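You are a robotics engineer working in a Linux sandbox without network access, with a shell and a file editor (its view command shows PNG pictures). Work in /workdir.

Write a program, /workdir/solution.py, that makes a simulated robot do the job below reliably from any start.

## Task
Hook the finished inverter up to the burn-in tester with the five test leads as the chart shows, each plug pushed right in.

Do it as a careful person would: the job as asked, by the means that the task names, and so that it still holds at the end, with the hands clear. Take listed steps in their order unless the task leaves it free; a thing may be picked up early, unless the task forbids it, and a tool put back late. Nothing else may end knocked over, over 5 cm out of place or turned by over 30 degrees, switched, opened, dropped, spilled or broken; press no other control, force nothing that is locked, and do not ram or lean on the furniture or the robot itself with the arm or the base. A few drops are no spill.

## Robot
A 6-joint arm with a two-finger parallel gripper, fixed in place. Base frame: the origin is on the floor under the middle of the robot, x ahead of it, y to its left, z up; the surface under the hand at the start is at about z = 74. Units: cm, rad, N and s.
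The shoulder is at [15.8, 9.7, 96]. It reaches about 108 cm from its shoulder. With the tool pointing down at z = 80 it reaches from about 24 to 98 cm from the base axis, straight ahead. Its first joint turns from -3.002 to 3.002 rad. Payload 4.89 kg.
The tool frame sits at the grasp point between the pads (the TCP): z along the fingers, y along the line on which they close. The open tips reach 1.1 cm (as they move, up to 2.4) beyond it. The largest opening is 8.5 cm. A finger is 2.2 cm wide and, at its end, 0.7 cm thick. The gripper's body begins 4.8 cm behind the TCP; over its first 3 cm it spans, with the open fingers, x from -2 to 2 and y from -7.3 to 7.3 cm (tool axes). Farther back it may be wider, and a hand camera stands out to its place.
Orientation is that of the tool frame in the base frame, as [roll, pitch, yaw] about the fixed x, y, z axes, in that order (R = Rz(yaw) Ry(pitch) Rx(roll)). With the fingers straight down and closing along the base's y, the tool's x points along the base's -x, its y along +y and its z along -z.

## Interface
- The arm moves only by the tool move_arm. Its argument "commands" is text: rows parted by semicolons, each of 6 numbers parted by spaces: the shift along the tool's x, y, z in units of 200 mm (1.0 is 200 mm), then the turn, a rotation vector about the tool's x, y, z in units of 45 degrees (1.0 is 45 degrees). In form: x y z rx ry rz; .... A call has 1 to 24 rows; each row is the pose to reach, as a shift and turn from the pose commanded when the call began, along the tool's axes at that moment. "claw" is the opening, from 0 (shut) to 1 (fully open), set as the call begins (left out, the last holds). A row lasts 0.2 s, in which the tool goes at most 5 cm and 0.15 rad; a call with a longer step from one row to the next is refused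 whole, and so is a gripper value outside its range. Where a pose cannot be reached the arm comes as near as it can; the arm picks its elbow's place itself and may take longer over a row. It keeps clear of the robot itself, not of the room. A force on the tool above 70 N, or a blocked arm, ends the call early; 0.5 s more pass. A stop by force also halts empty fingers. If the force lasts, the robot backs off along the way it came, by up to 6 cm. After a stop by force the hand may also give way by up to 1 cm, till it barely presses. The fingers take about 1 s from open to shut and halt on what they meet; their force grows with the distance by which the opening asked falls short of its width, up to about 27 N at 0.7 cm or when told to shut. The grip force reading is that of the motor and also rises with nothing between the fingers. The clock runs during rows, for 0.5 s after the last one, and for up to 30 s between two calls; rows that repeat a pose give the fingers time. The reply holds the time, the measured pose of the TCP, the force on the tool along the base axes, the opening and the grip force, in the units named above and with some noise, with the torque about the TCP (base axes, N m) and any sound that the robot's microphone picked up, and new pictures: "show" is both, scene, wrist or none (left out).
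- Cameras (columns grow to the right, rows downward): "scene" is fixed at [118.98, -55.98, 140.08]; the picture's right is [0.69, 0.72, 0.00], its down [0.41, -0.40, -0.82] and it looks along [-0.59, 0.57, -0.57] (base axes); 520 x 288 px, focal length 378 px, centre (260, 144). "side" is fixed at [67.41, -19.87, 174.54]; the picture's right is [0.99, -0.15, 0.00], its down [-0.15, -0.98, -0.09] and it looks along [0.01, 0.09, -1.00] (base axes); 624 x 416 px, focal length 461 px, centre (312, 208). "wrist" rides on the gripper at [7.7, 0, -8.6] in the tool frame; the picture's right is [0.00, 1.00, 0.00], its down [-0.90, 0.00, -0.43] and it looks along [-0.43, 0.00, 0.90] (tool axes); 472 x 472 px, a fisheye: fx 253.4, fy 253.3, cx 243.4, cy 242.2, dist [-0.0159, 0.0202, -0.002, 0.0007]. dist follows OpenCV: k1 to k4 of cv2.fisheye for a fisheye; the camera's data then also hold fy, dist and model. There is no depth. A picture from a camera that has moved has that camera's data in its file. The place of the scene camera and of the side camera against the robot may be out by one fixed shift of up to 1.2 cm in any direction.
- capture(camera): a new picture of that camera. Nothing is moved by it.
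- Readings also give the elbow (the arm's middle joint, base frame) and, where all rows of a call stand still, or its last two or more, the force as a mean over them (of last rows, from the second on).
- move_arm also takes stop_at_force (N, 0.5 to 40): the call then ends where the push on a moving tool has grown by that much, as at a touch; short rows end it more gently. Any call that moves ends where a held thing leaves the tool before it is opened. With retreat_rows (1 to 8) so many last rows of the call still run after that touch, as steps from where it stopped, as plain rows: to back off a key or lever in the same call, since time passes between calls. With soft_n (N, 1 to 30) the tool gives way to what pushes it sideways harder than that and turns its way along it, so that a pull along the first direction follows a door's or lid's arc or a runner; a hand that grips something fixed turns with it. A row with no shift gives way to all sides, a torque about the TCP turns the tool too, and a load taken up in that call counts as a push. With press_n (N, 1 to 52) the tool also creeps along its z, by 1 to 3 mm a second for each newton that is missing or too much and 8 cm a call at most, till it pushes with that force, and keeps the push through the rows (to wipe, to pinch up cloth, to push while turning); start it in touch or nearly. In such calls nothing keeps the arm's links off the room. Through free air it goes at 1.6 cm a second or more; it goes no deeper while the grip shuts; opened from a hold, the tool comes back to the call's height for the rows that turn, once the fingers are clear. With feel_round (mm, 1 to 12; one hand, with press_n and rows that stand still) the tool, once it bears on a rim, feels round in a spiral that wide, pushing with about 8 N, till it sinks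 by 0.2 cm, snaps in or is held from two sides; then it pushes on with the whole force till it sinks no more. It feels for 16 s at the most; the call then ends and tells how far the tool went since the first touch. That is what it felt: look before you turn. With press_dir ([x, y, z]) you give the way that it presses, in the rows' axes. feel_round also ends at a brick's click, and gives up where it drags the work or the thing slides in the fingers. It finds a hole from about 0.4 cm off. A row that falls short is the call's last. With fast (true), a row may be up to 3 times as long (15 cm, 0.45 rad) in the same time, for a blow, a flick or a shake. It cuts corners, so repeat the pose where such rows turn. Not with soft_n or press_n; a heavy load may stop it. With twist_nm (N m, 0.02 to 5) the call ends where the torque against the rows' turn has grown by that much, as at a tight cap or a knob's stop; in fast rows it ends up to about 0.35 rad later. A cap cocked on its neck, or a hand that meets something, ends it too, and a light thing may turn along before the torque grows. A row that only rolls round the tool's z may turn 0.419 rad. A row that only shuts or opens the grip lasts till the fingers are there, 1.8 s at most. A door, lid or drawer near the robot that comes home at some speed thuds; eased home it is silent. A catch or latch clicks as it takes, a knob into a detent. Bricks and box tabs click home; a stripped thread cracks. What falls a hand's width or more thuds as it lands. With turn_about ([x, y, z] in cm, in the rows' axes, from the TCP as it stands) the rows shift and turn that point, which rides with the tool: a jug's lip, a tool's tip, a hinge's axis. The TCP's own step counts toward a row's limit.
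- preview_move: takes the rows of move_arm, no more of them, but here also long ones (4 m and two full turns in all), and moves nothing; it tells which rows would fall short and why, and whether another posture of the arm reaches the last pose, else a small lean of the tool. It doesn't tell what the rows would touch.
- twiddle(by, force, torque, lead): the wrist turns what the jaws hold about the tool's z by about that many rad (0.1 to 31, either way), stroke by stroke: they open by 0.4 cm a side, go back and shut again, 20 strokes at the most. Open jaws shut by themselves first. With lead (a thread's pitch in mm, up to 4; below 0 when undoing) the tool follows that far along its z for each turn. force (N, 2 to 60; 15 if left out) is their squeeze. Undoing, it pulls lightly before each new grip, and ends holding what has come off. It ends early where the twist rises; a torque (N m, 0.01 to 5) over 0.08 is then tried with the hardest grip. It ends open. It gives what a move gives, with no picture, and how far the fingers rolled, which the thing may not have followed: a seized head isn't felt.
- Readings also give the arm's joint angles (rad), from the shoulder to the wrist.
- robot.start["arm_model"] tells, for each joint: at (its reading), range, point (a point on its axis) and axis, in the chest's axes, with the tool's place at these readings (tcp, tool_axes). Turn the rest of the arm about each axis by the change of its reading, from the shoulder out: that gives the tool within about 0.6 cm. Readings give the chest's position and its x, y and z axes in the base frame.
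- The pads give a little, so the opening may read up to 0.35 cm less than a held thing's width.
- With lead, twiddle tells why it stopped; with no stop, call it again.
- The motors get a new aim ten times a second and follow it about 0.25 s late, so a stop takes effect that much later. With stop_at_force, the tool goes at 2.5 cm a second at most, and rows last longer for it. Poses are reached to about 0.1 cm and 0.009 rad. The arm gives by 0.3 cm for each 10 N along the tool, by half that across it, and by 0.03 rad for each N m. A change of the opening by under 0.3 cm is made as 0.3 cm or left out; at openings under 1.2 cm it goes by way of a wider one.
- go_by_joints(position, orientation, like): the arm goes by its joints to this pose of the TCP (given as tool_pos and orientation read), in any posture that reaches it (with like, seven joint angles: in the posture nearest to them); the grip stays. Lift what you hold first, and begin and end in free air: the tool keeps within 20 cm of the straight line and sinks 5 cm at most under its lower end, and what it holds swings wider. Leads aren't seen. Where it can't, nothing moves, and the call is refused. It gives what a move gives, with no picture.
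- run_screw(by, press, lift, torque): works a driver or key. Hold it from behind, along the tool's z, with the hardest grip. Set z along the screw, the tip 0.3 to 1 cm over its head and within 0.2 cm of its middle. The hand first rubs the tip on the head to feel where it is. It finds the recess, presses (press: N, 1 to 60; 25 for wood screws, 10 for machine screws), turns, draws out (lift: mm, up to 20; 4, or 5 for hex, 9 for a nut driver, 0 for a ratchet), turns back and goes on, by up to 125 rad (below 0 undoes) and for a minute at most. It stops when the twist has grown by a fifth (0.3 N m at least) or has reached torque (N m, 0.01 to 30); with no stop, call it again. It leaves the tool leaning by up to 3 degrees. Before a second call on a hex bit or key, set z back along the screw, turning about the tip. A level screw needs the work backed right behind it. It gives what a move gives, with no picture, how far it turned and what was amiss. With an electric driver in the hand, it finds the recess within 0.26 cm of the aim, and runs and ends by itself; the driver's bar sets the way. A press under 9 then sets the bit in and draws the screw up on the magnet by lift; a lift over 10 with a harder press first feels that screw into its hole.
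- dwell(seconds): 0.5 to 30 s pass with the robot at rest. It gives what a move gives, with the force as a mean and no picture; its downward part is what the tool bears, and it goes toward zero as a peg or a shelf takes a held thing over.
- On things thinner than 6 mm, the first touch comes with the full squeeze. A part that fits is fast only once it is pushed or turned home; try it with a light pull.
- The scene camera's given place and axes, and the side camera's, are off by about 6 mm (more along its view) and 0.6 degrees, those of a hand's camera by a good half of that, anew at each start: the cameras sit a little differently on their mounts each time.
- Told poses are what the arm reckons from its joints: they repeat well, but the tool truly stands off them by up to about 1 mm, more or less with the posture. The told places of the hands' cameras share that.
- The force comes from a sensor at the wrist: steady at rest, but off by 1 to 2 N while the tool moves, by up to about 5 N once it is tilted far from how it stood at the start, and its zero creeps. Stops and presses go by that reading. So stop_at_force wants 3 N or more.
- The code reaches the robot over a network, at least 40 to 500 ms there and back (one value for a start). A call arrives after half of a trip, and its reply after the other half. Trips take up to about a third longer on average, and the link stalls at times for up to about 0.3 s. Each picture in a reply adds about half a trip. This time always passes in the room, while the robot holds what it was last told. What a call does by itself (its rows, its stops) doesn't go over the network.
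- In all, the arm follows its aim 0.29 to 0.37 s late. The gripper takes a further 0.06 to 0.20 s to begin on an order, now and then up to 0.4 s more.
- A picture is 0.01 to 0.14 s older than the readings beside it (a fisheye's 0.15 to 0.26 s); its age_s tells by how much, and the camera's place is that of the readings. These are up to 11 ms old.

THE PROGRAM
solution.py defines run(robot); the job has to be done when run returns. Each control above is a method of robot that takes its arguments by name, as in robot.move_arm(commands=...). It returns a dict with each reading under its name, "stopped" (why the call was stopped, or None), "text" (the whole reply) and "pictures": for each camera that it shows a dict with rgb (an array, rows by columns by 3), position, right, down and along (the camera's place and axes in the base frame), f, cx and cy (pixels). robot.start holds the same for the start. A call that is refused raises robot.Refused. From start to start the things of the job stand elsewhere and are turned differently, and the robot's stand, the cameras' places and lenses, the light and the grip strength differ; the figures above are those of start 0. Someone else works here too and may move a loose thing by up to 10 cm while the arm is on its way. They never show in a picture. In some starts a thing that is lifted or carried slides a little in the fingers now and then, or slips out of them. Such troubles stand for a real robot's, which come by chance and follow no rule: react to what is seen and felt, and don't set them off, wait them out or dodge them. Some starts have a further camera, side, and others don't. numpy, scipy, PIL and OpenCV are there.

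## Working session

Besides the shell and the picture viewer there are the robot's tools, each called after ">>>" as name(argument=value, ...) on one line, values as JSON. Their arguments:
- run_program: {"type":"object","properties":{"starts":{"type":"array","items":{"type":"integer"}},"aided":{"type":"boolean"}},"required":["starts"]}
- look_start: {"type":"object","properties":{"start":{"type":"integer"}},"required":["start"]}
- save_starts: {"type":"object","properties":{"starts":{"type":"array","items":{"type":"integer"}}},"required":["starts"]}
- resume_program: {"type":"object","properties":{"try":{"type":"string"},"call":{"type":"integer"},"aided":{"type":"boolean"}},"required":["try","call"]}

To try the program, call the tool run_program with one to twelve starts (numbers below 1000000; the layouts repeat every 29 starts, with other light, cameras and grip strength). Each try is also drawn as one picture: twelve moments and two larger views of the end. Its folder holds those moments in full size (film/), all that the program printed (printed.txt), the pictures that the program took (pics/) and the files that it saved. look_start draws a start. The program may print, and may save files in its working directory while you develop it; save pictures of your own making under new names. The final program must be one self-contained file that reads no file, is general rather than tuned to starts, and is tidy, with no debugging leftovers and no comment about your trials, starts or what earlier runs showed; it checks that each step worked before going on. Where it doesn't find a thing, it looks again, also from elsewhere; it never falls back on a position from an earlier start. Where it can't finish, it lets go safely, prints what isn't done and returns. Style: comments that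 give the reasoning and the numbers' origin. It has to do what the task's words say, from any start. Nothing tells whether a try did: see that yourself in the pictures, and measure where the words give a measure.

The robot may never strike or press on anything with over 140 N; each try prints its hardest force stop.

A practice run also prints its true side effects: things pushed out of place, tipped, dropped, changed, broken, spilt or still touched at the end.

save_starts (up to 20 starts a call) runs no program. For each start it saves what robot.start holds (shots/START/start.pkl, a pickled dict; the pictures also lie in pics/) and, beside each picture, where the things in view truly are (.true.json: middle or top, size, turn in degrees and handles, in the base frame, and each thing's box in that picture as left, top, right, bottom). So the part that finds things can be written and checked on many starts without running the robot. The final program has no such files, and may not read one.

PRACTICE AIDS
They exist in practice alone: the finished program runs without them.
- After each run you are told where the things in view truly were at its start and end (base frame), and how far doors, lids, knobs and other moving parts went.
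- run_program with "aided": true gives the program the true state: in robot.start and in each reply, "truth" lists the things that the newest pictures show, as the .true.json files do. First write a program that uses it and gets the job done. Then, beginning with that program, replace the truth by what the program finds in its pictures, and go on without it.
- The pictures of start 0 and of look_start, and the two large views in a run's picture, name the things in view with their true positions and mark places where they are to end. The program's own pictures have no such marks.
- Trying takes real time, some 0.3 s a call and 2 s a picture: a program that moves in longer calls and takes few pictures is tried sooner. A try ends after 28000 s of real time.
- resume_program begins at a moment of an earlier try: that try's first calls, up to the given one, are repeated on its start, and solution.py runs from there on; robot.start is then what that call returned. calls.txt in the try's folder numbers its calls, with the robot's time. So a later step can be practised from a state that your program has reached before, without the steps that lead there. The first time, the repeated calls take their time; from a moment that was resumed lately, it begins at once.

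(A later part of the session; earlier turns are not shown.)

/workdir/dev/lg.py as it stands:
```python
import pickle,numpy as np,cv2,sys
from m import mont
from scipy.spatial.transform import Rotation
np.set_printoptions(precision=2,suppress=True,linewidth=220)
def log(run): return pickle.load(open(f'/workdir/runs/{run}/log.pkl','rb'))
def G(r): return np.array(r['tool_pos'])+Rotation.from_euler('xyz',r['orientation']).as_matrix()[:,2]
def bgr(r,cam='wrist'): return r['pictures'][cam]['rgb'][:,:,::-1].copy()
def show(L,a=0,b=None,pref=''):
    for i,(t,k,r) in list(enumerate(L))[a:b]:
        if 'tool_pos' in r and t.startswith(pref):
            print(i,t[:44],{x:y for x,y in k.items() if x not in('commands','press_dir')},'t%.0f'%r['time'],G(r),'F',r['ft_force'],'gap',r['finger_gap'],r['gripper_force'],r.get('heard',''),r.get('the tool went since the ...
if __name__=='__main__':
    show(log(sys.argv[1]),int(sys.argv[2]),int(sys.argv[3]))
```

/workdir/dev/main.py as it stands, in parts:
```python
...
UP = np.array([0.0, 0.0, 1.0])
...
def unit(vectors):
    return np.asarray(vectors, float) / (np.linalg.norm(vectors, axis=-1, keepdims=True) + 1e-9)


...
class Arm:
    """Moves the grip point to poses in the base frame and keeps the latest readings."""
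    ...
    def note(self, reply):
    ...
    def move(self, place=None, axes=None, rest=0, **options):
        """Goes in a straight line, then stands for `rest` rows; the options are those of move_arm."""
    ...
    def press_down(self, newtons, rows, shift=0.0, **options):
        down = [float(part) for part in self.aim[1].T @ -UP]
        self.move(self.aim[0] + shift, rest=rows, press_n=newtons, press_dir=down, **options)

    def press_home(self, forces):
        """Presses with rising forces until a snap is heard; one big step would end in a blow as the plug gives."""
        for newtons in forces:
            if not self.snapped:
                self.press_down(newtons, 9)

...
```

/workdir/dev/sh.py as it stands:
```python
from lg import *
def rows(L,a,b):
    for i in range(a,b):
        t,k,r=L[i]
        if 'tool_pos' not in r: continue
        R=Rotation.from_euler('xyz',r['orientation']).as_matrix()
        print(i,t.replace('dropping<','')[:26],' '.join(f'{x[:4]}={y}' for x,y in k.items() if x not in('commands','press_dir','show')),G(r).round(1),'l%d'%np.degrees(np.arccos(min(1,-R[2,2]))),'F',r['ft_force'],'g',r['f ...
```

View /workdir/view/a.png

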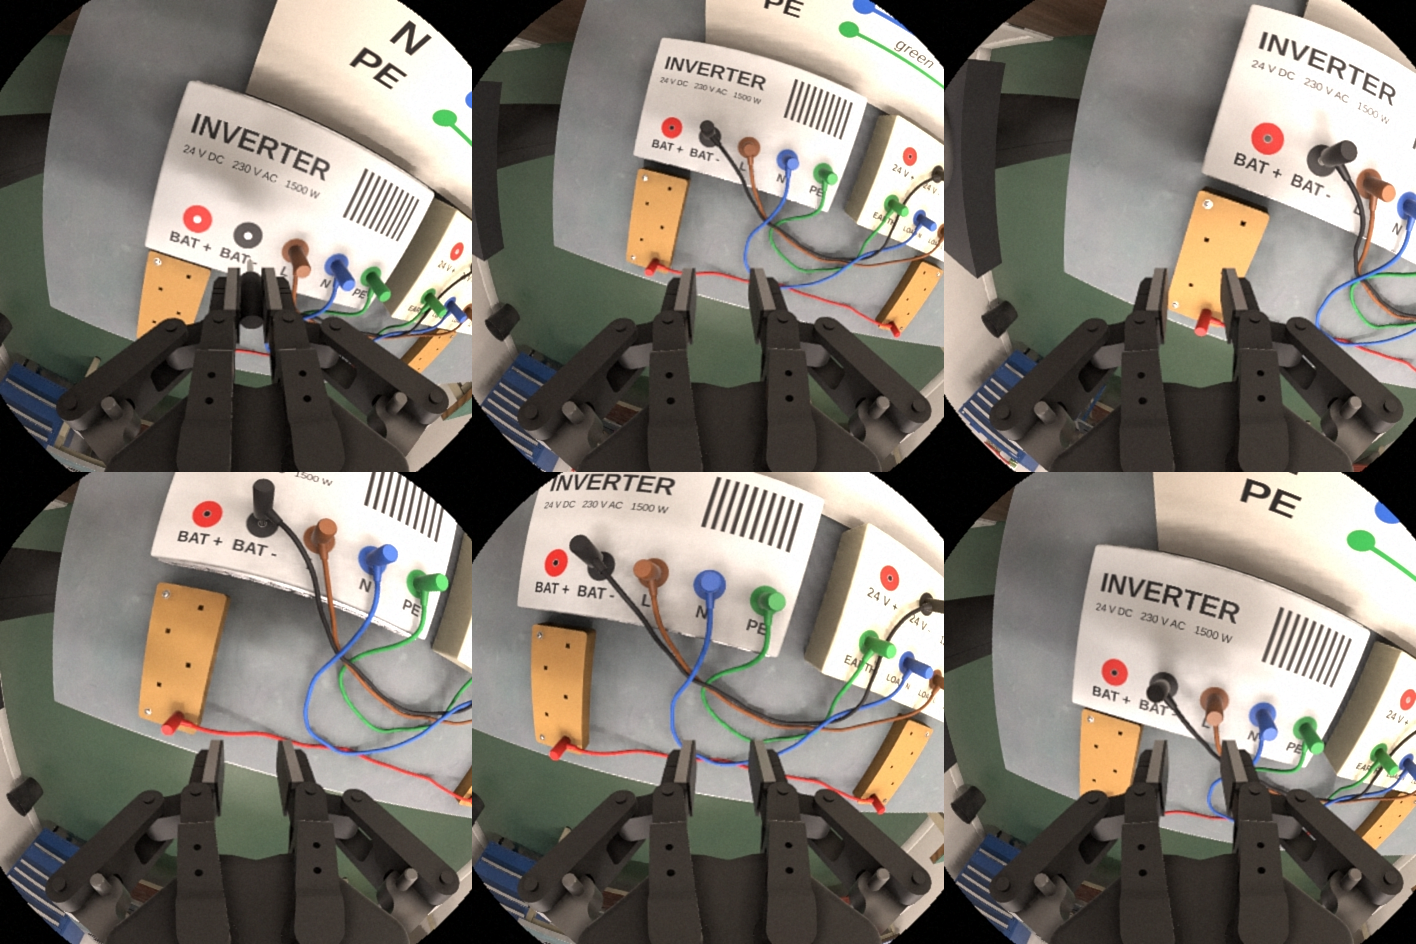

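```bash
cd /workdir/dev; cat > t16.py <<'E'
from sh import *
import glob,os,sys
for p in sorted(glob.glob('/workdir/runs/%s*/log.pkl'%sys.argv[1])):
    run=os.path.basename(os.path.dirname(p)); L=log(run); out=[]
    for i,(t,k,r) in enumerate(L):
        if k.get('feel_round'):
            a,b=G(L[i-1][2]),G(r); n=i; lev='-'
            while L[n][1].get('press_n'):
                if 'snap' in str(L[n][2].get('heard')): lev=L[n][1]['press_n']
                n+=1
            out.append('%s%s %.1f/%.2f/%s'%(t[:3],t.split()[1],a[2],np.hypot(*(b-a)[:2]),lev))
    print(run[-3:],' | '.join(out))
E
python t16.py 019; python - <<'E'
import sys; sys.path.insert(0,'/workdir/dev')
from sh import *
L=log('019_start308')
for i,(t,k,r) in enumerate(L):
    if t.startswith(('brown I','black T')) and 'look_at' not in t and 'views_round' not in t: rows(L,i,i+1)
E
```

```text
300 greI 82.5/0.01/30 | greT 82.5/0.01/30 | bluI 82.0/0.01/14 | bluT 82.4/0.07/30 | broI 82.3/0.01/14 | broT 82.4/0.05/14 | blaT 82.6/0.14/30 | blaI 82.7/0.17/30 | redT 82.6/0.20/30 | redI 82.5/0.04/30
301 greI 82.7/0.06/14 | greT 82.9/0.02/14 | bluI 82.4/0.03/14 | bluT 82.5/0.04/30 | broI 82.9/0.05/30 | broT 82.7/0.09/40 | blaT 83.2/0.11/30 | blaI 82.6/0.08/40 | redT 82.8/0.06/30 | redI 82.4/0.03/30
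302 greI 82.6/0.01/30 | greT 82.1/0.07/30 | bluI 82.2/0.04/14 | bluT 82.6/0.13/30 | broI 82.8/0.04/30 | broT 82.4/0.05/30 | blaT 82.9/0.14/14 | blaI 82.6/0.04/30 | redT 82.8/0.29/40 | redI 82.3/0.03/30
303 greI 82.3/0.03/30 | greT 82.3/0.03/30 | bluI 82.2/0.10/30 | bluT 82.4/0.06/30 | broI 82.3/0.02/30 | broT 82.6/0.04/30 | blaT 82.3/0.04/30 | blaI 82.7/0.39/- | blaI 83.8/0.12/- | redT 83.0/0.31/30 | redI 82.7/0.09/30
304 greI 82.6/0.06/14 | greT 82.6/0.05/30 | bluI 82.6/0.03/30 | bluT 82.6/0.03/30 | broI 82.8/0.04/14 | broT 82.6/0.07/30 | blaT 82.9/0.11/30 | blaI 82.8/0.07/30 | redT 82.8/0.08/14 | redI 82.7/0.04/14
305 greI 82.4/0.01/30 | greT 82.8/0.07/30 | bluI 82.4/0.05/14 | bluT 82.2/0.01/14 | broI 82.4/0.02/14 | broT 82.3/0.05/14 | blaT 82.9/0.09/30 | blaI 82.1/0.09/30 | redT 83.1/0.11/30 | redI 82.3/0.03/30
306 greI 82.3/0.04/30 | greT 82.8/0.14/30 | bluI 81.8/0.01/14 | bluT 82.4/0.07/30 | broI 82.2/0.07/14 | broT 83.0/0.18/30 | blaT 82.4/0.05/30 | blaI 82.6/0.12/30 | redT 82.5/0.12/30 | redI 81.8/0.05/30
307 greI 82.6/0.04/30 | greT 82.6/0.02/30 | bluI 82.4/0.06/14 | bluT 82.3/0.04/30 | broI 82.4/0.04/14 | broT 82.5/0.06/30 | blaT 83.3/0.29/30 | blaI 82.8/0.03/14 | redT 83.0/0.16/30 | redI 82.5/0.01/30
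308 greI 82.5/0.04/14 | greT 82.5/0.03/30 | bluI 82.4/0.05/30 | bluT 82.3/0.02/30 | broI 83.0/0.26/- | broI 82.9/0.23/- | broT 82.6/0.06/30 | blaT 83.7/0.32/- | blaT 83.0/0.56/- | blaT 83.2/0.06/- | blaI 82.5/0.12/30 | redT 82.4/0.03/14 | redI 82.7/0.05/14
309 greI 83.5/0.13/30 | greT 82.5/0.03/14 | bluI 82.7/0.05/30 | bluT 83.1/0.23/40 | broI 82.7/0.05/30 | broT 82.6/0.02/30 | blaT 82.8/0.04/14 | blaI 83.0/0.08/30 | redT 82.7/0.08/30 | redI 83.0/0.04/30
310 greI 82.5/0.01/30 | greT 82.4/0.01/30 | bluI 82.2/0.03/30 | bluT 82.3/0.04/30 | broI 82.4/0.02/30 | broT 82.4/0.03/30 | blaT 82.8/0.13/30 | blaI 82.5/0.05/30 | redT 82.7/0.10/30 | redI 82.3/0.02/30
311 greI 82.5/0.05/30 | greT 82.8/0.10/30 | bluI 82.6/0.08/30 | bluT 82.4/0.04/30 | broI 82.6/0.04/30 | broT 82.7/0.04/30 | blaT 82.3/0.10/14 | blaI 82.5/0.13/30 | redT 82.9/0.03/30 | redI 82.8/0.07/30
68 brown I rise_to<sight_in_r  [84.7 13.5 87.4] l21 F [-0.9, 0.3, -0.7] g 2.96 0.0  
69 brown I look<sight_in_rack claw=0.35 [55.2  0.7 87.5] l0 F [0.9, -0.5, -0.3] g 2.96 0.0  
70 brown I draw_out<connect<c claw=0.35 [53.3  0.7 82.4] l0 F [0.1, 0.1, -0.2] g 2.92 0.0  
71 brown I lower_to<draw_out< stop=4 [53.3  0.6 78. ] l0 F [0.3, 0.4, 2.3] g 2.96 0.1  
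72 brown I lower_to<draw_out<  [53.3  0.6 78.1] l0 F [-0.3, -0.2, -0.2] g 2.96 0.0  
73 brown I shut_on<draw_out<c claw=0 [53.3  0.6 78.1] l0 F [-0.2, 0.0, 0.1] g 1.25 27.1  
74 brown I draw_out<connect<c  [53.3  0.7 80.5] l0 F [-0.5, -0.2, -1.0] g 1.25 19.6  
75 brown I draw_out<connect<c  [58.3  6.3 87.5] l0 F [-0.5, 0.0, -1.1] g 1.25 27.0  
76 brown I look<hover<push_in  [61.2 13.7 87.3] l0 F [-0.6, -1.2, -1.2] g 1.25 27.0  
77 brown I push_in<connect<co stop=5 [61.3 13.7 83. ] l0 F [0.5, -0.3, -4.5] g 1.25 26.7  2: the force on the tool 
78 brown I press_down<push_in pres=14 feel=4 [61.  13.7 82.9] l3 F [0.9, -0.1, -0.8] g 1.25 26.5  10: it sank and bears aga
79 brown I rise_to<push_in<co  [61.  13.7 87.5] l3 F [-0.4, -0.1, -1.0] g 1.25 26.8  
80 brown I look<hover<push_in  [61.2 13.6 87.4] l0 F [-0.1, 0.1, -0.4] g 1.25 27.2  
81 brown I push_in<connect<co stop=5 [61.3 13.6 82.9] l0 F [0.3, 0.3, 0.5] g 1.25 26.7  2: the force on the tool 
82 brown I press_down<push_in pres=14 feel=8 [61.1 13.7 82.9] l2 F [-0.5, 0.0, 1.0] g 1.25 27.1  10: it sank and bears aga
83 brown I press_down<press_h pres=30 [61.1 13.7 82.9] l2 F [-7.4, 0.5, 30.0] g 1.25 26.6  
84 brown I press_down<press_h pres=40 [61.2 13.7 81.1] l2 F [-6.4, -2.5, 32.7] g 1.25 27.0  
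85 brown I push_in<connect<co claw=0.35 [61.2 13.7 81.1] l3 F [-0.1, -0.5, -0.6] g 3.0 0.0  
86 brown I rise_to<push_in<co  [61.1 13.7 86. ] l2 F [-0.2, 0.3, -1.5] g 3.0 0.1  
87 brown I press_on_top<conne claw=0 [61.2 13.6 87.6] l0 F [0.0, 0.1, -0.3] g 0.0 21.6  
88 brown I press_on_top<conne stop=4 [61.1 13.6 85.1] l0 F [0.2, -0.3, 0.8] g 0.0 21.4  1: the force on the tool 
89 brown I press_down<press_h pres=20 [61.3 13.7 85.1] l0 F [-2.2, 0.9, 21.1] g 0.0 22.0  
90 brown I press_down<press_h pres=30 [61.3 13.6 85. ] l0 F [-2.8, 1.7, 29.9] g 0.0 21.8  
91 brown I press_down<press_h pres=40 [61.3 13.7 85. ] l0 F [-3.3, 0.3, 38.9] g 0.0 21.3  
92 brown I press_down<press_h pres=48 [61.4 13.7 85. ] l0 F [-4.1, 0.9, 47.8] g 0.0 21.2  
93 brown I rise_to<press_on_t  [61.2 13.6 85.3] l0 F [0.0, 0.0, -1.1] g 0.0 21.5  
94 brown I let_go<connect_lea claw=0.35 [61.2 13.6 85.3] l0 F [0.0, 0.1, -0.9] g 3.0 0.0  
95 brown I let_go<connect_lea  [61.2 13.6 87.6] l0 F [-0.3, -0.1, -0.8] g 3.0 0.1  
113 brown I pick_up<connect<co claw=0.35 [62.3 12.8 87.6] l0 F [0.5, 0.0, -0.3] g 3.0 0.0  
114 brown I lower_to<pick_up<c stop=4 [62.2 12.8 84.9] l0 F [-0.3, 0.0, -0.4] g 3.0 0.0  
115 brown I lower_to<pick_up<c  [62.2 12.8 85.2] l0 F [-0.2, 0.1, -0.4] g 3.0 0.0  
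116 brown I shut_on<pick_up<co claw=0 [62.2 12.8 85.2] l0 F [-0.1, 0.4, -0.3] g 0.0 21.4  
117 brown I pick_up<connect<co  [62.3 12.8 87.6] l0 F [0.1, 0.4, -0.8] g 0.0 21.6  
118 brown I let_go<connect_lea claw=0.35 [62.3 12.8 87.6] l0 F [0.1, 0.4, -1.1] g 3.0 0.1  
119 brown I let_go<connect_lea  [62.3 12.8 87.7] l0 F [0.0, 0.4, -0.7] g 3.0 0.1  
137 brown I press_on_top<conne claw=0 [61.6 12.6 87.6] l0 F [0.2, -0.6, 0.0] g 0.0 22.1  
138 brown I press_on_top<conne stop=4 [61.7 12.6 85. ] l0 F [0.2, 0.6, 1.0] g 0.0 21.8  1: the force on the tool 
139 brown I press_down<press_o pres=8 [61.7 12.6 85. ] l0 F [-1.2, 0.2, 7.0] g 0.0 22.0  
140 brown I press_down<press_o pres=8 [61.2 13.7 84.8] l0 F [-0.3, -2.0, 6.8] g 0.0 21.4  
141 brown I press_down<press_h pres=20 [61.3 13.7 83.8] l0 F [-2.0, 0.4, 20.8] g 0.0 17.4 snap 
142 brown I rise_to<press_on_t  [61.2 13.7 86.7] l0 F [0.4, -0.1, -0.6] g 0.0 21.7  
157 black T rise_to<sight_in_r  [90.2 13.5 87.5] l20 F [-0.7, 0.7, -0.9] g 2.96 0.0  
158 black T look<sight_in_rack claw=0.35 [98.8 -2.1 87.5] l20 F [-0.2, 0.4, -1.0] g 2.96 0.1  
159 black T draw_out<connect<c claw=0.35 [96.8 -2.1 82.5] l20 F [-0.2, 0.2, -0.3] g 2.96 0.0  
160 black T lower_to<draw_out< stop=4 [96.9 -2.1 78. ] l20 F [0.4, 0.2, -0.3] g 2.96 0.1  
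161 black T lower_to<draw_out<  [96.9 -2.  78.3] l20 F [0.3, -0.1, -0.2] g 2.96 0.1  
162 black T shut_on<draw_out<c claw=0 [96.9 -2.  78.3] l20 F [0.1, -0.1, -0.1] g 1.25 26.9  
163 black T draw_out<connect<c  [96.8 -2.1 80.7] l20 F [0.2, 0.3, -1.1] g 1.25 0.0  
164 black T draw_out<connect<c  [91.8  6.2 87.5] l20 F [0.5, -0.7, -0.3] g 1.25 26.7  
165 black T look<hover<push_in  [84.7 19.8 87.6] l20 F [-0.4, -0.4, -1.2] g 1.25 26.9  
166 black T push_in<connect<co stop=5 [84.7 19.9 83.7] l20 F [-1.3, 0.6, 1.0] g 1.25 27.0  2: the force on the tool 
167 black T press_down<push_in pres=14 feel=4 [85.  20.  83.1] l20 F [-0.7, -0.7, 6.8] g 1.25 26.7  
168 black T rise_to<push_in<co  [84.9 20.1 87.1] l20 F [-0.5, -0.2, -1.2] g 1.25 26.9  
169 black T look<hover<push_in  [84.7 19.8 87.6] l20 F [-0.2, -0.3, -0.8] g 1.25 26.5  
170 black T push_in<connect<co stop=5 [84.7 19.8 83. ] l20 F [0.1, 0.4, 1.3] g 1.25 26.9  2: the force on the tool 
171 black T press_down<push_in pres=14 feel=8 [85.  20.3 81.6] l20 F [-4.0, 0.2, 6.7] g 1.25 26.8  
172 black T rise_to<push_in<co  [85.1 20.3 87.1] l20 F [-0.5, -1.0, -1.3] g 1.25 27.1  
173 black T rise_to<lay_aside<  [85.1 20.3 87.5] l20 F [-0.6, -1.1, -1.7] g 1.25 26.5  
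174 black T lay_aside<connect_  [81.6 19.6 87.6] l25 F [-0.6, 0.0, -0.6] g 1.25 26.6  
175 black T let_go<connect_lea stop=4 [81.6 19.7 82. ] l25 F [-0.9, 0.1, -1.0] g 1.25 27.1  2: the force on the tool 
176 black T let_go<connect_lea claw=0.35 [81.6 19.7 82.1] l25 F [-0.8, 0.3, -1.1] g 2.96 0.1  
177 black T let_go<connect_lea  [81.6 19.7 87.5] l25 F [-0.5, 0.4, -0.4] g 2.96 0.0  
205 black T pick_up<connect<co claw=0.35 [79.7 21.1 87.6] l14 F [0.0, -0.4, -0.5] g 2.96 0.0  
206 black T lower_to<pick_up<c stop=4 [79.7 21.1 81.8] l14 F [0.1, 0.8, 0.1] g 2.96 0.1  
207 black T lower_to<pick_up<c  [79.7 21.  82.1] l14 F [-0.4, 0.1, -0.8] g 2.96 0.1  
208 black T shut_on<pick_up<co claw=0 [79.7 21.  82.1] l14 F [-0.4, 0.2, -0.8] g 1.29 26.3  
209 black T pick_up<connect<co  [79.7 21.1 87.6] l14 F [0.5, -0.2, -1.0] g 1.29 27.1  
210 black T look<hover<push_in  [84.4 19.1 88.3] l46 F [-2.6, 0.5, -0.9] g 1.29 26.8  
211 black T push_in<connect<co stop=5 [84.4 19.1 83.2] l47 F [-2.5, 1.0, 3.7] g 1.29 27.2  
212 black T press_down<push_in pres=14 feel=4 [84.4 19.1 82.5] l47 F [-2.6, 0.2, 0.5] g 1.29 27.0  10: it sank and bears aga
213 black T push_in<connect<co claw=0.35 [84.4 19.1 82.5] l47 F [-2.3, 0.0, -0.2] g 2.92 0.1  
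214 black T rise_to<push_in<co  [84.4 19.1 87.4] l47 F [-1.9, 0.4, -0.9] g 2.92 0.0  
215 black T press_on_top<conne claw=0 [84.7 20.  87.5] l0 F [0.1, -0.7, -0.4] g 0.0 19.2  
216 black T press_on_top<conne stop=4 [84.7 20.  84.2] l0 F [0.4, -0.9, 0.7] g 0.0 19.0  1: the force on the tool 
217 black T press_down<press_h pres=20 [84.7 19.9 83.8] l0 F [-3.1, -2.7, 20.2] g 0.0 17.0 snap 
218 black T rise_to<press_on_t  [84.7 19.9 86.3] l0 F [0.7, -0.4, -0.7] g 0.0 19.6  
```

```bash
cd /workdir/dev; sed -n '118,124p;160,166p' ../runs/019_start303/calls.txt | cut -c1-220; cat > t17.py <<'E'
from sh import *
import glob,os,sys
A=[]
for p in sorted(glob.glob('/workdir/runs/%s*/log.pkl'%sys.argv[1])):
    run=os.path.basename(os.path.dirname(p)); L=log(run); out=[]
    for i,(t,k,r) in enumerate(L):
        if k.get('feel_round'):
            a,b=G(L[i-1][2]),G(r); n=i; lev=0; z=0
            while L[n][1].get('press_n'):
                if 'snap' in str(L[n][2].get('heard')): lev=L[n][1]['press_n']; z=G(L[n][2])[2]
                n+=1
            A.append((a[2],a[2]-b[2],b[2]-z if lev else -9,lev,int(run[-3:]),np.hypot(*(b-a)[:2])))
A=np.array(A)
for lev in (14,30,40,0):
    B=A[A[:,3]==lev]; print(lev,len(B)); print(' sink',np.sort(B[:,1]).round(1)); print(' rest',np.sort(B[:,2]).round(1))
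E
python t17.py 019
```

```text
118 234.1 s move_arm
119 236.8 s move_arm
120 239.7 s move_arm
121 246.0 s move_arm
122 248.7 s move_arm
123 251.3 s move_arm
124 253.5 s move_arm
160 324.7 s move_arm
161 326.3 s move_arm
162 329.9 s move_arm
163 331.8 s move_arm
164 333.3 s move_arm
165 334.7 s move_arm
166 337.4 s move_arm
14 27
 sink [1.  1.1 1.1 1.1 1.1 1.1 1.1 1.1 1.1 1.1 1.1 1.1 1.1 1.1 1.2 1.2 1.2 1.2 1.2 1.2 1.2 1.4 1.4 1.5 1.5 1.6 1.7]
 rest [0. 0. 0. 0. 0. 0. 0. 0. 0. 0. 0. 0. 0. 0. 0. 0. 0. 0. 0. 0. 0. 0. 0. 0. 0. 0. 0.]
30 86
 sink [0.6 0.6 0.6 0.7 0.7 0.7 0.7 0.7 0.7 0.7 0.7 0.7 0.7 0.7 0.7 0.7 0.7 0.7 0.7 0.7 0.7 0.7 0.7 0.7 0.7 0.7 0.8 0.8 0.8 0.8 0.8 0.8 0.8 0.8 0.8 0.8 0.8 0.8 0.8 0.8 0.8 0.8 0.8 0.8 0.8 0.9 0.9 0.9 0.9 0.9 0.9 0.9 0.9 0.9
 0.9 0.9 0.9 1.  1.  1.  1.  1.  1.  1.  1.  1.  1.1 1.1 1.1 1.2 1.2 1.2 1.2 1.2 1.2 1.2 1.2 1.2 1.2 1.2 1.3 1.3 1.3 1.3 1.3 1.4]
 rest [0.2 0.3 0.3 0.3 0.3 0.3 0.3 0.4 0.4 0.4 0.4 0.4 0.4 0.4 0.4 0.4 0.4 0.4 0.4 0.4 0.4 0.5 0.5 0.5 0.5 0.5 0.5 0.5 0.5 0.5 0.5 0.5 0.5 0.5 0.5 0.5 0.5 0.5 0.5 0.5 0.5 0.5 0.5 0.5 0.5 0.5 0.5 0.5 0.5 0.5 0.5 0.5 0.5 0.5
 0.5 0.5 0.5 0.5 0.5 0.5 0.5 0.5 0.5 0.6 0.6 0.6 0.6 0.6 0.6 0.6 0.6 0.6 0.6 0.6 0.6 0.6 0.6 0.6 0.6 0.7 0.7 0.7 0.7 0.8 0.8 0.9]
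40 4
 sink [0.7 0.7 0.8 0.8]
 rest [0.6 1.  1.3 1.3]
0 7
 sink [0.  0.1 0.5 0.7 0.7 1.2 1.4]
 rest [-9. -9. -9. -9. -9. -9. -9.]
```

```bash
cd /workdir/dev; cat > exph.py <<'E'

np.set_printoptions(precision=2,suppress=True,linewidth=200)
def mkarm(robot):
    a = Arm.__new__(Arm); a.robot, a.aim, a.held, a.snapped = robot, None, None, False; a.note(robot.start); return a
def say(a, tag=''):
    r = a.reply
    print(tag, a.place, 'l%.1f' % np.degrees(np.arccos(min(1,-a.axes[2,2]))), r['ft_force'], r['ft_torque'], r['finger_gap'], r.get('heard',''), (r['stopped'] or '')[15:70])
E
cat > exp.py <<'E'
def run(robot):
    a = mkarm(robot); say(a,'start')
    home = np.array([57.0, 8.65, 0])
    a.press_down(14, 3, shift=(home - a.aim[0])*[1,1,0]); say(a,'back')
    for dx in (0.3,-0.3,0.6,-0.6,0):
        a.press_down(14, 2, shift=(home+[dx,0,0] - a.aim[0])*[1,1,0]); say(a,dx)
    a.press_home([30]); say(a)
E
cat main.py exph.py exp.py > ../solution.py
```

```text
(no output)
```

>>> resume_program(try="019_start303", call=121)

```text
start 303: the program ran to its end; ended at 254 s after 6 calls; force stops 0; side effects: bt black inverter plug is still touched; picture: runs/020_start303/film.png
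truly, at the start (base frame, cm): red test lead middle [74.0, -9.7, 75.1]; red plug middle [53.5, -9.8, 76.9], turned 0.0 degrees; red plug middle [94.5, -9.8, 76.9], turned 180.0 degrees; black test lead middle [74.0, -6.9, 75.0]; black plug middle [50.9, -7.1, 76.9], turned 0.0 degrees; black plug middle [97.1, -7.1, 76.9], turned 180.0 degrees; brown test lead middle [74.0, -4.3, 75.1]; brown plug middle [53.5, -4.4, 76.9], turned 0.0 degrees; brown plug middle [94.5, -4.4, 76.9], turned 180.0 degrees; blue test lead middle [74.0, -1.5, 75.0]; blue plug middle [50.9, -1.7, 76.9], turned 0.0 degrees; blue plug middle [97.1, -1.7, 76.9], turned -180.0 degrees; green test lead middle [74.0, 1.1, 75.1]; green plug middle [53.5, 1.0, 76.9], turned 0.0 degrees; green plug middle [94.5, 1.0, 76.9], turned 180.0 degrees; finished inverter middle [60.5, 11.6, 76.6], turned 0.0 degrees
truly, at the end (base frame, cm): red test lead middle [74.0, -9.7, 75.1]; red plug middle [53.5, -9.8, 76.9], turned 0.0 degrees; red plug middle [94.5, -9.8, 76.9], turned 180.0 degrees; black test lead middle [73.0, 2.9, 77.6]; black plug middle [57.1, 8.6, 80.0], turned -48.0 degrees; black plug middle [84.8, 14.8, 79.9], turned -146.0 degrees; brown test lead middle [75.7, 0.9, 76.9]; brown plug middle [61.3, 8.6, 79.9], turned -69.0 degrees; brown plug middle [90.2, 8.6, 79.9], turned -109.0 degrees; blue test lead middle [72.9, -1.9, 76.9]; blue plug middle [65.5, 8.6, 79.9], turned -73.0 degrees; blue plug middle [84.8, 8.6, 79.9], turned -106.0 degrees; green test lead middle [74.3, -0.1, 76.4]; green plug middle [69.7, 8.6, 79.9], turned -73.0 degrees; green plug middle [79.5, 8.6, 79.9], turned -108.0 degrees; finished inverter middle [60.5, 11.6, 76.6], turned 0.0 degrees
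start [57.08  8.35 82.15] l1.1 [0.2, 1.0, 0.9] [-0.09, -0.04, 0.02] 1.27  10: it sank and bears again, or is held from two sides;
back [57.09  8.38 82.14] l1.6 [-3.0, -6.3, 14.6] [-0.34, -0.01, 0.02] 1.27  
0.3 [57.11  8.52 82.08] l1.8 [-7.9, -10.6, 12.1] [-0.48, 0.12, 0.01] 1.27  
-0.3 [56.96  8.69 81.53] l2.0 [2.9, -8.7, 4.4] [-0.36, -0.21, 0.01] 1.24  
0.6 [57.03  8.71 81.3 ] l1.6 [-15.4, -8.3, 12.8] [-0.32, 0.35, -0.02] 1.24  
-0.6 [56.96  8.71 81.18] l1.8 [2.1, -6.4, 10.1] [-0.3, -0.15, 0.0] 1.24  
0 [56.97  8.7  80.92] l1.6 [0.4, -5.0, 8.9] [-0.2, -0.09, 0.0] 1.24 snap 
 [56.97  8.7  80.92] l1.6 [0.4, -5.0, 8.9] [-0.2, -0.09, 0.0] 1.24 snap
```

```bash
cd /workdir/dev; cat > exp.py <<'E'
def run(robot):
    a = mkarm(robot); say(a,'start')
    home = np.array([61.25, 13.62, 0])
    for dx in (0,0.3,-0.3,0.6,-0.6,0.9,-0.9,0):
        a.press_down(14, 2, shift=(home+[dx,0,0] - a.aim[0])*[1,1,0]); say(a,dx)
    a.press_home([30]); say(a)
E
cat main.py exph.py exp.py > ../solution.py
```

```text
(no output)
```

>>> resume_program(try="019_start308", call=78)

```text
start 308: the program ran to its end; ended at 176 s after 9 calls; force stops 0; side effects: bt brown inverter plug is still touched; picture: runs/021_start308/film.png
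truly, at the start (base frame, cm): red test lead middle [74.0, -4.7, 75.1]; red plug middle [53.5, -4.8, 76.9], turned 0.0 degrees; red plug middle [94.5, -4.8, 76.9], turned 180.0 degrees; black test lead middle [74.0, -1.9, 75.0]; black plug middle [50.9, -2.1, 76.9], turned 0.0 degrees; black plug middle [97.1, -2.1, 76.9], turned 180.0 degrees; brown test lead middle [74.0, 0.7, 75.1]; brown plug middle [53.5, 0.6, 76.9], turned 0.0 degrees; brown plug middle [94.5, 0.6, 76.9], turned 180.0 degrees; blue test lead middle [74.0, 3.5, 75.0]; blue plug middle [50.9, 3.3, 76.9], turned 0.0 degrees; blue plug middle [97.1, 3.3, 76.9], turned -180.0 degrees; green test lead middle [74.0, 6.1, 75.1]; green plug middle [53.5, 6.0, 76.9], turned 0.0 degrees; green plug middle [94.5, 6.0, 76.9], turned 180.0 degrees; door lever middle [13.9, 47.2, 102.1], turned to -0.0 degrees (shut 0.0, open 40.0)
truly, at the end (base frame, cm): red test lead middle [74.0, -4.7, 75.1]; red plug middle [53.5, -4.8, 76.9], turned 0.0 degrees; red plug middle [94.5, -4.8, 76.9], turned 180.0 degrees; black test lead middle [74.0, -1.9, 75.0]; black plug middle [50.9, -2.1, 76.9], turned -1.0 degrees; black plug middle [97.1, -2.1, 76.9], turned 180.0 degrees; brown test lead middle [75.1, 2.7, 76.1]; brown plug middle [61.4, 13.2, 81.1], turned -69.0 degrees; brown plug middle [94.5, 0.6, 76.9], turned -177.0 degrees; blue test lead middle [75.6, 2.9, 76.5]; blue plug middle [65.5, 13.6, 79.9], turned -72.0 degrees; blue plug middle [84.8, 13.6, 79.9], turned -109.0 degrees; green test lead middle [74.4, 5.0, 76.5]; green plug middle [69.7, 13.6, 79.9], turned -72.0 degrees; green plug middle [79.5, 13.6, 79.9], turned -109.0 degrees; finished inverter middle [60.5, 16.6, 76.6], turned 0.0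 degrees
truly, parts that move: door lever turns from 0 (shut) to 40 (open) degrees: -0 at the start, -0 to -0 on the way, -0 at the end
start [61.02 13.68 82.91] l3.4 [0.9, -0.1, -0.8] [0.04, 0.07, 0.02] 1.25  10: it sank and bears again, or is held from two sides;
0 [61.05 13.68 82.92] l3.0 [-9.1, -0.1, 14.8] [-0.05, 0.34, 0.07] 1.25  
0.3 [61.19 13.71 82.92] l2.2 [-18.9, 3.5, 14.8] [-0.17, 0.64, 0.02] 1.29  
-0.3 [61.18 13.68 82.92] l2.7 [-12.1, 4.7, 13.1] [0.02, 0.41, -0.03] 1.29  
0.6 [61.4  13.64 82.85] l1.7 [-23.3, 4.9, 13.5] [-0.23, 0.78, 0.01] 1.36  
-0.6 [61.23 13.52 82.82] l2.9 [-8.2, 3.6, 10.3] [0.03, 0.37, -0.04] 1.29  
0.9 [61.57 13.48 82.75] l1.4 [-24.3, -1.7, 12.5] [-0.19, 0.86, 0.03] 1.4  
-0.9 [61.18 13.42 82.74] l3.5 [-2.0, -4.5, 11.3] [-0.31, 0.09, -0.02] 1.29  
0 [61.18 13.44 82.73] l3.1 [-4.4, -8.8, 13.7] [-0.52, 0.17, -0.03] 1.29  
 [61.12 13.66 81.95] l3.1 [-9.4, -7.4, 24.9] [-0.3, 0.3, 0.0] 1.25
```

```bash
cd /workdir/dev; cat > exp.py <<'E'
def run(robot):
    a = mkarm(robot); say(a,'start')
    home = np.array([61.25, 13.62, 0]); ax = unit(a.axes[:,0]*[1,1,0]); print(ax)
    for dx in (0,0.4,-0.4,0.8,-0.8,1.2,-1.2,0):
        a.press_down(12, 2, shift=(home+dx*ax - a.aim[0])*[1,1,0]); say(a,dx)
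    a.press_home([30]); say(a)
E
cat main.py exph.py exp.py > ../solution.py
```

```text
(no output)
```

>>> resume_program(try="019_start308", call=78)

```text
start 308: the program ran to its end; ended at 176 s after 9 calls; force stops 0; side effects: bt brown inverter plug is still touched; picture: runs/022_start308/film.png
truly, at the start (base frame, cm): red test lead middle [74.0, -4.7, 75.1]; red plug middle [53.5, -4.8, 76.9], turned 0.0 degrees; red plug middle [94.5, -4.8, 76.9], turned 180.0 degrees; black test lead middle [74.0, -1.9, 75.0]; black plug middle [50.9, -2.1, 76.9], turned 0.0 degrees; black plug middle [97.1, -2.1, 76.9], turned 180.0 degrees; brown test lead middle [74.0, 0.7, 75.1]; brown plug middle [53.5, 0.6, 76.9], turned 0.0 degrees; brown plug middle [94.5, 0.6, 76.9], turned 180.0 degrees; blue test lead middle [74.0, 3.5, 75.0]; blue plug middle [50.9, 3.3, 76.9], turned 0.0 degrees; blue plug middle [97.1, 3.3, 76.9], turned -180.0 degrees; green test lead middle [74.0, 6.1, 75.1]; green plug middle [53.5, 6.0, 76.9], turned 0.0 degrees; green plug middle [94.5, 6.0, 76.9], turned 180.0 degrees; door lever middle [13.9, 47.2, 102.1], turned to -0.0 degrees (shut 0.0, open 40.0)
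truly, at the end (base frame, cm): red test lead middle [74.0, -4.7, 75.1]; red plug middle [53.5, -4.8, 76.9], turned 0.0 degrees; red plug middle [94.5, -4.8, 76.9], turned 180.0 degrees; black test lead middle [74.0, -1.9, 75.0]; black plug middle [50.9, -2.1, 76.9], turned -1.0 degrees; black plug middle [97.1, -2.1, 76.9], turned 180.0 degrees; brown test lead middle [75.1, 2.7, 76.0]; brown plug middle [61.4, 13.1, 81.1], turned -68.0 degrees; brown plug middle [94.5, 0.6, 76.9], turned -177.0 degrees; blue test lead middle [75.6, 2.9, 76.5]; blue plug middle [65.5, 13.6, 79.9], turned -72.0 degrees; blue plug middle [84.8, 13.6, 79.9], turned -109.0 degrees; green test lead middle [74.4, 5.0, 76.4]; green plug middle [69.7, 13.6, 79.9], turned -72.0 degrees; green plug middle [79.5, 13.6, 79.9], turned -109.0 degrees; finished inverter middle [60.5, 16.6, 76.6], turned 0.0 degrees
truly, parts that move: door lever turns from 0 (shut) to 40 (open) degrees: -0 at the start, -0 to -0 on the way, -0 at the end
start [61.02 13.68 82.91] l3.4 [0.9, -0.1, -0.8] [0.04, 0.07, 0.02] 1.25  10: it sank and bears again, or is held from two sides;
[-0.34  0.94 -0.  ]
0 [61.05 13.67 82.92] l3.1 [-10.1, 2.4, 14.8] [-0.02, 0.34, 0.07] 1.25  
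0.4 [61.08 13.77 82.91] l2.7 [-8.7, -6.1, 12.4] [-0.38, 0.37, 0.02] 1.25  
-0.4 [61.15 13.68 82.91] l2.6 [-16.1, 7.5, 11.7] [0.08, 0.41, 0.03] 1.25  
0.8 [61.17 13.89 82.9 ] l2.4 [-9.9, -8.9, 10.5] [-0.44, 0.54, -0.01] 1.33  
-0.8 [61.19 13.66 82.87] l2.6 [-18.0, 15.4, 11.9] [0.12, 0.52, 0.0] 1.29  
1.2 [61.18 13.92 82.89] l2.3 [-10.9, -8.4, 11.2] [-0.41, 0.57, -0.02] 1.33  
-1.2 [61.29 13.32 82.67] l2.5 [-20.5, 15.5, 9.3] [0.07, 0.62, 0.05] 1.29  
0 [61.33 13.31 82.67] l2.3 [-17.5, 7.9, 10.8] [-0.05, 0.64, 0.03] 1.29  
 [61.46 12.97 81.69] l2.2 [-20.1, -2.7, 23.9] [-0.17, 0.69, 0.13] 1.29
```

```bash
cd /workdir/dev; cat > exp.py <<'E'
def run(robot):
    a = mkarm(robot); say(a,'start')
    for z in np.arange(85.8, 84.3, -0.15):
        a.move([*a.aim[0][:2], z], stop_at_force=4, show='wrist'); say(a)
        if a.stopped: break
E
cat main.py exph.py exp.py > ../solution.py
```

```text
(no output)
```

>>> resume_program(try="019_start303", call=162)

```text
start 303: the program ran to its end; ended at 337 s after 7 calls; force stops 0; side effects: bt black inverter plug is still touched; picture: runs/023_start303/film.png
truly, at the start (base frame, cm): red test lead middle [74.0, -9.7, 75.1]; red plug middle [53.5, -9.8, 76.9], turned 0.0 degrees; red plug middle [94.5, -9.8, 76.9], turned 180.0 degrees; black test lead middle [74.0, -6.9, 75.0]; black plug middle [50.9, -7.1, 76.9], turned 0.0 degrees; black plug middle [97.1, -7.1, 76.9], turned 180.0 degrees; brown test lead middle [74.0, -4.3, 75.1]; brown plug middle [53.5, -4.4, 76.9], turned 0.0 degrees; brown plug middle [94.5, -4.4, 76.9], turned 180.0 degrees; blue test lead middle [74.0, -1.5, 75.0]; blue plug middle [50.9, -1.7, 76.9], turned 0.0 degrees; blue plug middle [97.1, -1.7, 76.9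], turned -180.0 degrees; green test lead middle [74.0, 1.1, 75.1]; green plug middle [53.5, 1.0, 76.9], turned 0.0 degrees; green plug middle [94.5, 1.0, 76.9], turned 180.0 degrees; finished inverter middle [60.5, 11.6, 76.6], turned 0.0 degrees
truly, at the end (base frame, cm): red test lead middle [74.0, -9.7, 75.1]; red plug middle [53.5, -9.8, 76.9], turned 0.0 degrees; red plug middle [94.5, -9.8, 76.9], turned 180.0 degrees; black test lead middle [73.0, 2.9, 77.7]; black plug middle [57.2, 8.3, 81.2], turned -47.0 degrees; black plug middle [84.8, 14.8, 79.9], turned -146.0 degrees; brown test lead middle [75.7, 0.9, 76.9]; brown plug middle [61.3, 8.6, 79.9], turned -69.0 degrees; brown plug middle [90.2, 8.6, 79.9], turned -109.0 degrees; blue test lead middle [72.9, -1.9, 76.9]; blue plug middle [65.5, 8.6, 79.9], turned -74.0 degrees; blue plug middle [84.8, 8.6, 79.9], turned -106.0 degrees; green test lead middle [74.3, -0.1, 76.4]; green plug middle [69.7, 8.6, 79.9], turned -74.0 degrees; green plug middle [79.5, 8.6, 79.9], turned -108.0 degrees; finished inverter middle [60.5, 11.6, 76.6], turned 0.0 degrees
start [57.07  7.52 87.27] l0.5 [-0.5, 0.0, 0.5] [0.04, -0.07, 0.01] 0.0  
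 [57.11  7.49 85.81] l0.5 [-0.4, 0.7, 1.0] [-0.1, -0.05, 0.02] 0.0  
 [57.11  7.53 85.72] l0.5 [-0.2, 0.5, 0.2] [-0.06, -0.02, 0.01] 0.0  
 [57.09  7.51 85.51] l0.5 [-0.7, 0.6, 0.6] [-0.07, -0.1, 0.01] 0.0  
 [57.08  7.51 85.41] l0.5 [-0.3, 0.3, 0.9] [-0.03, -0.04, 0.01] 0.0  
 [57.07  7.51 85.2 ] l0.5 [-0.4, 0.1, 0.8] [-0.02, -0.06, 0.02] 0.0  
 [57.1   7.51 85.09] l0.5 [-0.2, 0.4, 1.1] [-0.05, -0.04, 0.02] 0.0  
 [57.1   7.51 85.04] l0.5 [-0.4, -0.1, 1.2] [0.03, -0.04, 0.01] 0.0  1: the force on the tool changed by as much as was aske
```

```bash
cd /workdir/dev; cat > exp.py <<'E'
def run(robot):
    a = mkarm(robot); say(a,'start'); p0 = a.place.copy()
    a.note(robot.move_arm(commands='0.00096 0.00490 0.20568 0.00000 0.00000 0.00000', stop_at_force=4)); say(a)
    rng = np.random.default_rng(0)
    for k in range(40):
        if 'limit' in (a.stopped or ''): break
        a.move(a.place + 1.5*UP)
        q = p0 + np.r_[rng.normal(0,0.15,2), -rng.uniform(0,1)]
        a.move(q); a.move([*q[:2], 83.2], stop_at_force=4)
        if k%5==0 or 'limit' in (a.stopped or ''): say(a,k)
E
cat main.py exph.py exp.py > ../solution.py
```

```text
(no output)
```

>>> resume_program(try="019_start303", call=162)

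```text
start 303: the program ran to its end; ended at 332 s after 1 calls; force stops 1, the hardest at 1128 N; side effects: none; picture: runs/024_start303/film.png
truly, at the start (base frame, cm): red test lead middle [74.0, -9.7, 75.1]; red plug middle [53.5, -9.8, 76.9], turned 0.0 degrees; red plug middle [94.5, -9.8, 76.9], turned 180.0 degrees; black test lead middle [74.0, -6.9, 75.0]; black plug middle [50.9, -7.1, 76.9], turned 0.0 degrees; black plug middle [97.1, -7.1, 76.9], turned 180.0 degrees; brown test lead middle [74.0, -4.3, 75.1]; brown plug middle [53.5, -4.4, 76.9], turned 0.0 degrees; brown plug middle [94.5, -4.4, 76.9], turned 180.0 degrees; blue test lead middle [74.0, -1.5, 75.0]; blue plug middle [50.9, -1.7, 76.9], turned 0.0 degrees; blue plug middle [97.1, -1.7, 76.9], turned -180.0 degrees; green test lead middle [74.0, 1.1, 75.1]; green plug middle [53.5, 1.0, 76.9], turned 0.0 degrees; green plug middle [94.5, 1.0, 76.9], turned 180.0 degrees; finished inverter middle [60.5, 11.6, 76.6], turned 0.0 degrees
truly, at the end (base frame, cm): red test lead middle [74.0, -9.7, 75.1]; red plug middle [53.5, -9.8, 76.9], turned 0.0 degrees; red plug middle [94.5, -9.8, 76.9], turned 180.0 degrees; black test lead middle [73.0, 2.9, 77.9]; black plug middle [56.8, 8.2, 81.2], turned -47.0 degrees; black plug middle [84.8, 14.8, 79.9], turned -146.0 degrees; brown test lead middle [75.7, 0.9, 76.9]; brown plug middle [61.3, 8.6, 79.9], turned -69.0 degrees; brown plug middle [90.2, 8.6, 79.9], turned -109.0 degrees; blue test lead middle [72.9, -1.9, 76.9]; blue plug middle [65.5, 8.6, 79.9], turned -74.0 degrees; blue plug middle [84.8, 8.6, 79.9], turned -106.0 degrees; green test lead middle [74.3, -0.1, 76.4]; green plug middle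 [69.7, 8.6, 79.9], turned -74.0 degrees; green plug middle [79.5, 8.6, 79.9], turned -108.0 degrees; finished inverter middle [60.5, 11.6, 76.6], turned 0.0 degrees
start [57.07  7.52 87.27] l0.5 [-0.5, 0.0, 0.5] [0.04, -0.07, 0.01] 0.0  
 [58.53 10.81 87.31] l6.8 [-0.4, -0.2, 0.6] [0.03, -0.04, 0.01] 0.68  1: the force on the tool passed its limit at 1128 N (th
```

```bash
cd /workdir/dev; cat > exp.py <<'E'
def run(robot):
    a = mkarm(robot); say(a,'start'); p0 = a.place.copy(); R0 = a.axes.copy()
    rng = np.random.default_rng(0)
    for k in range(150):
        q = p0 + np.r_[rng.normal(0,0.3), 0.4 + rng.normal(0,0.4), -rng.uniform(0.8,1.5)]
        a.move(q, R0, claw=0); a.move([*q[:2], 84.4], stop_at_force=4)
        if k%25==0 or 'limit' in (a.stopped or ''): say(a,(k,q))
        a.move([*a.place[:2], 86])
E
cat main.py exph.py exp.py > ../solution.py
```

```text
(no output)
```

>>> resume_program(try="019_start303", call=162)

```text
start 303: the program ran to its end; ended at 808 s after 450 calls; force stops 0; side effects: none; picture: runs/025_start303/film.png
truly, at the start (base frame, cm): red test lead middle [74.0, -9.7, 75.1]; red plug middle [53.5, -9.8, 76.9], turned 0.0 degrees; red plug middle [94.5, -9.8, 76.9], turned 180.0 degrees; black test lead middle [74.0, -6.9, 75.0]; black plug middle [50.9, -7.1, 76.9], turned 0.0 degrees; black plug middle [97.1, -7.1, 76.9], turned 180.0 degrees; brown test lead middle [74.0, -4.3, 75.1]; brown plug middle [53.5, -4.4, 76.9], turned 0.0 degrees; brown plug middle [94.5, -4.4, 76.9], turned 180.0 degrees; blue test lead middle [74.0, -1.5, 75.0]; blue plug middle [50.9, -1.7, 76.9], turned 0.0 degrees; blue plug middle [97.1, -1.7, 76.9], turned -180.0 degrees; green test lead middle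 [74.0, 1.1, 75.1]; green plug middle [53.5, 1.0, 76.9], turned 0.0 degrees; green plug middle [94.5, 1.0, 76.9], turned 180.0 degrees; finished inverter middle [60.5, 11.6, 76.6], turned 0.0 degrees
truly, at the end (base frame, cm): red test lead middle [74.0, -9.7, 75.1]; red plug middle [53.5, -9.8, 76.9], turned 0.0 degrees; red plug middle [94.5, -9.8, 76.9], turned 180.0 degrees; black test lead middle [73.0, 2.9, 77.7]; black plug middle [57.2, 8.6, 80.5], turned -52.0 degrees; black plug middle [84.8, 14.8, 79.9], turned -145.0 degrees; brown test lead middle [75.7, 0.9, 76.9]; brown plug middle [61.3, 8.6, 79.9], turned -67.0 degrees; brown plug middle [90.2, 8.6, 79.9], turned -110.0 degrees; blue test lead middle [72.8, -2.0, 76.9]; blue plug middle [65.5, 8.6, 79.9], turned -77.0 degrees; blue plug middle [84.8, 8.6, 79.9], turned -107.0 degrees; green test lead middle [74.3, -0.1, 76.4]; green plug middle [69.7, 8.6, 79.9], turned -77.0 degrees; green plug middle [79.5, 8.6, 79.9], turned -107.0 degrees; finished inverter middle [60.5, 11.6, 76.6], turned 0.0 degrees
start [57.07  7.52 87.27] l0.5 [-0.5, 0.0, 0.5] [0.04, -0.07, 0.01] 0.0  
(0, array([57.1 ,  7.87, 86.44])) [57.13  7.89 85.11] l0.5 [-0.3, 0.5, 1.2] [-0.02, 0.01, 0.0] 0.0  1: the force on the tool changed by as much as was aske
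(25, array([57.24,  8.65, 85.77])) [57.29  8.68 85.05] l0.5 [-0.9, 0.3, 1.8] [0.0, -0.09, 0.0] 0.0  1: the force on the tool changed by as much as was aske
(50, array([57.03,  7.6 , 86.41])) [57.01  7.61 84.49] l0.7 [-0.4, 0.5, 0.7] [-0.07, -0.05, 0.01] 0.0  
(75, array([56.87,  8.19, 86.25])) [56.95  8.19 84.48] l0.6 [-1.1, 0.5, 0.9] [-0.05, -0.16, 0.01] 0.0  
(100, array([57.16,  7.42, 86.07])) [57.14  7.4  84.4 ] l0.7 [-0.7, 0.2, 0.7] [-0.02, -0.12, 0.02] 0.0  
(125, array([56.95,  8.22, 86.33])) [56.93  8.23 84.42] l0.3 [-0.6, 0.3, 1.0] [-0.03, -0.08, 0.02] 0.0
```

```bash
cd /workdir/dev; cat > exp.py <<'E'
def run(robot):
    a = mkarm(robot); say(a,'start'); p0 = a.place.copy(); R0 = a.axes.copy()
    a.move(p0 + [0.0, 0.0, -0.6])
    a.move(p0 + [-0.02, 0.1, -4.1], stop_at_force=4); say(a)
E
cat main.py exph.py exp.py > ../solution.py
```

```text
(no output)
```

>>> resume_program(try="019_start303", call=162)

```text
start 303: the program ran to its end; ended at 333 s after 2 calls; force stops 0; side effects: bt black inverter plug is still touched; picture: runs/026_start303/film.png
truly, at the start (base frame, cm): red test lead middle [74.0, -9.7, 75.1]; red plug middle [53.5, -9.8, 76.9], turned 0.0 degrees; red plug middle [94.5, -9.8, 76.9], turned 180.0 degrees; black test lead middle [74.0, -6.9, 75.0]; black plug middle [50.9, -7.1, 76.9], turned 0.0 degrees; black plug middle [97.1, -7.1, 76.9], turned 180.0 degrees; brown test lead middle [74.0, -4.3, 75.1]; brown plug middle [53.5, -4.4, 76.9], turned 0.0 degrees; brown plug middle [94.5, -4.4, 76.9], turned 180.0 degrees; blue test lead middle [74.0, -1.5, 75.0]; blue plug middle [50.9, -1.7, 76.9], turned 0.0 degrees; blue plug middle [97.1, -1.7, 76.9], turned -180.0 degrees; green test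 lead middle [74.0, 1.1, 75.1]; green plug middle [53.5, 1.0, 76.9], turned 0.0 degrees; green plug middle [94.5, 1.0, 76.9], turned 180.0 degrees; finished inverter middle [60.5, 11.6, 76.6], turned 0.0 degrees
truly, at the end (base frame, cm): red test lead middle [74.0, -9.7, 75.1]; red plug middle [53.5, -9.8, 76.9], turned 0.0 degrees; red plug middle [94.5, -9.8, 76.9], turned 180.0 degrees; black test lead middle [73.0, 2.9, 77.7]; black plug middle [57.2, 8.3, 81.2], turned -47.0 degrees; black plug middle [84.8, 14.8, 79.9], turned -146.0 degrees; brown test lead middle [75.7, 0.9, 76.9]; brown plug middle [61.3, 8.6, 79.9], turned -69.0 degrees; brown plug middle [90.2, 8.6, 79.9], turned -109.0 degrees; blue test lead middle [72.9, -1.9, 76.9]; blue plug middle [65.5, 8.6, 79.9], turned -74.0 degrees; blue plug middle [84.8, 8.6, 79.9], turned -106.0 degrees; green test lead middle [74.3, -0.1, 76.4]; green plug middle [69.7, 8.6, 79.9], turned -74.0 degrees; green plug middle [79.5, 8.6, 79.9], turned -108.0 degrees; finished inverter middle [60.5, 11.6, 76.6], turned 0.0 degrees
start [57.07  7.52 87.27] l0.5 [-0.5, 0.0, 0.5] [0.04, -0.07, 0.01] 0.0  
 [57.06  7.64 85.08] l0.5 [-1.0, 0.0, 1.4] [0.04, -0.08, 0.0] 0.0  1: the force on the tool changed by as much as was aske
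```

```bash
cd /workdir/dev; cat > exp.py <<'E'
def run(robot):
    a = mkarm(robot); say(a,'start'); print(a.axes[:,2], a.axes[:,0])
    try:
        for k in range(3):
            a.press_down(14, 15, soft_n=1.5); say(a, a.axes[:,2])
    except robot.Refused as e: print(e)
    a.press_home([30]); say(a)
E
cat main.py exph.py exp.py > ../solution.py
```

```text
(no output)
```

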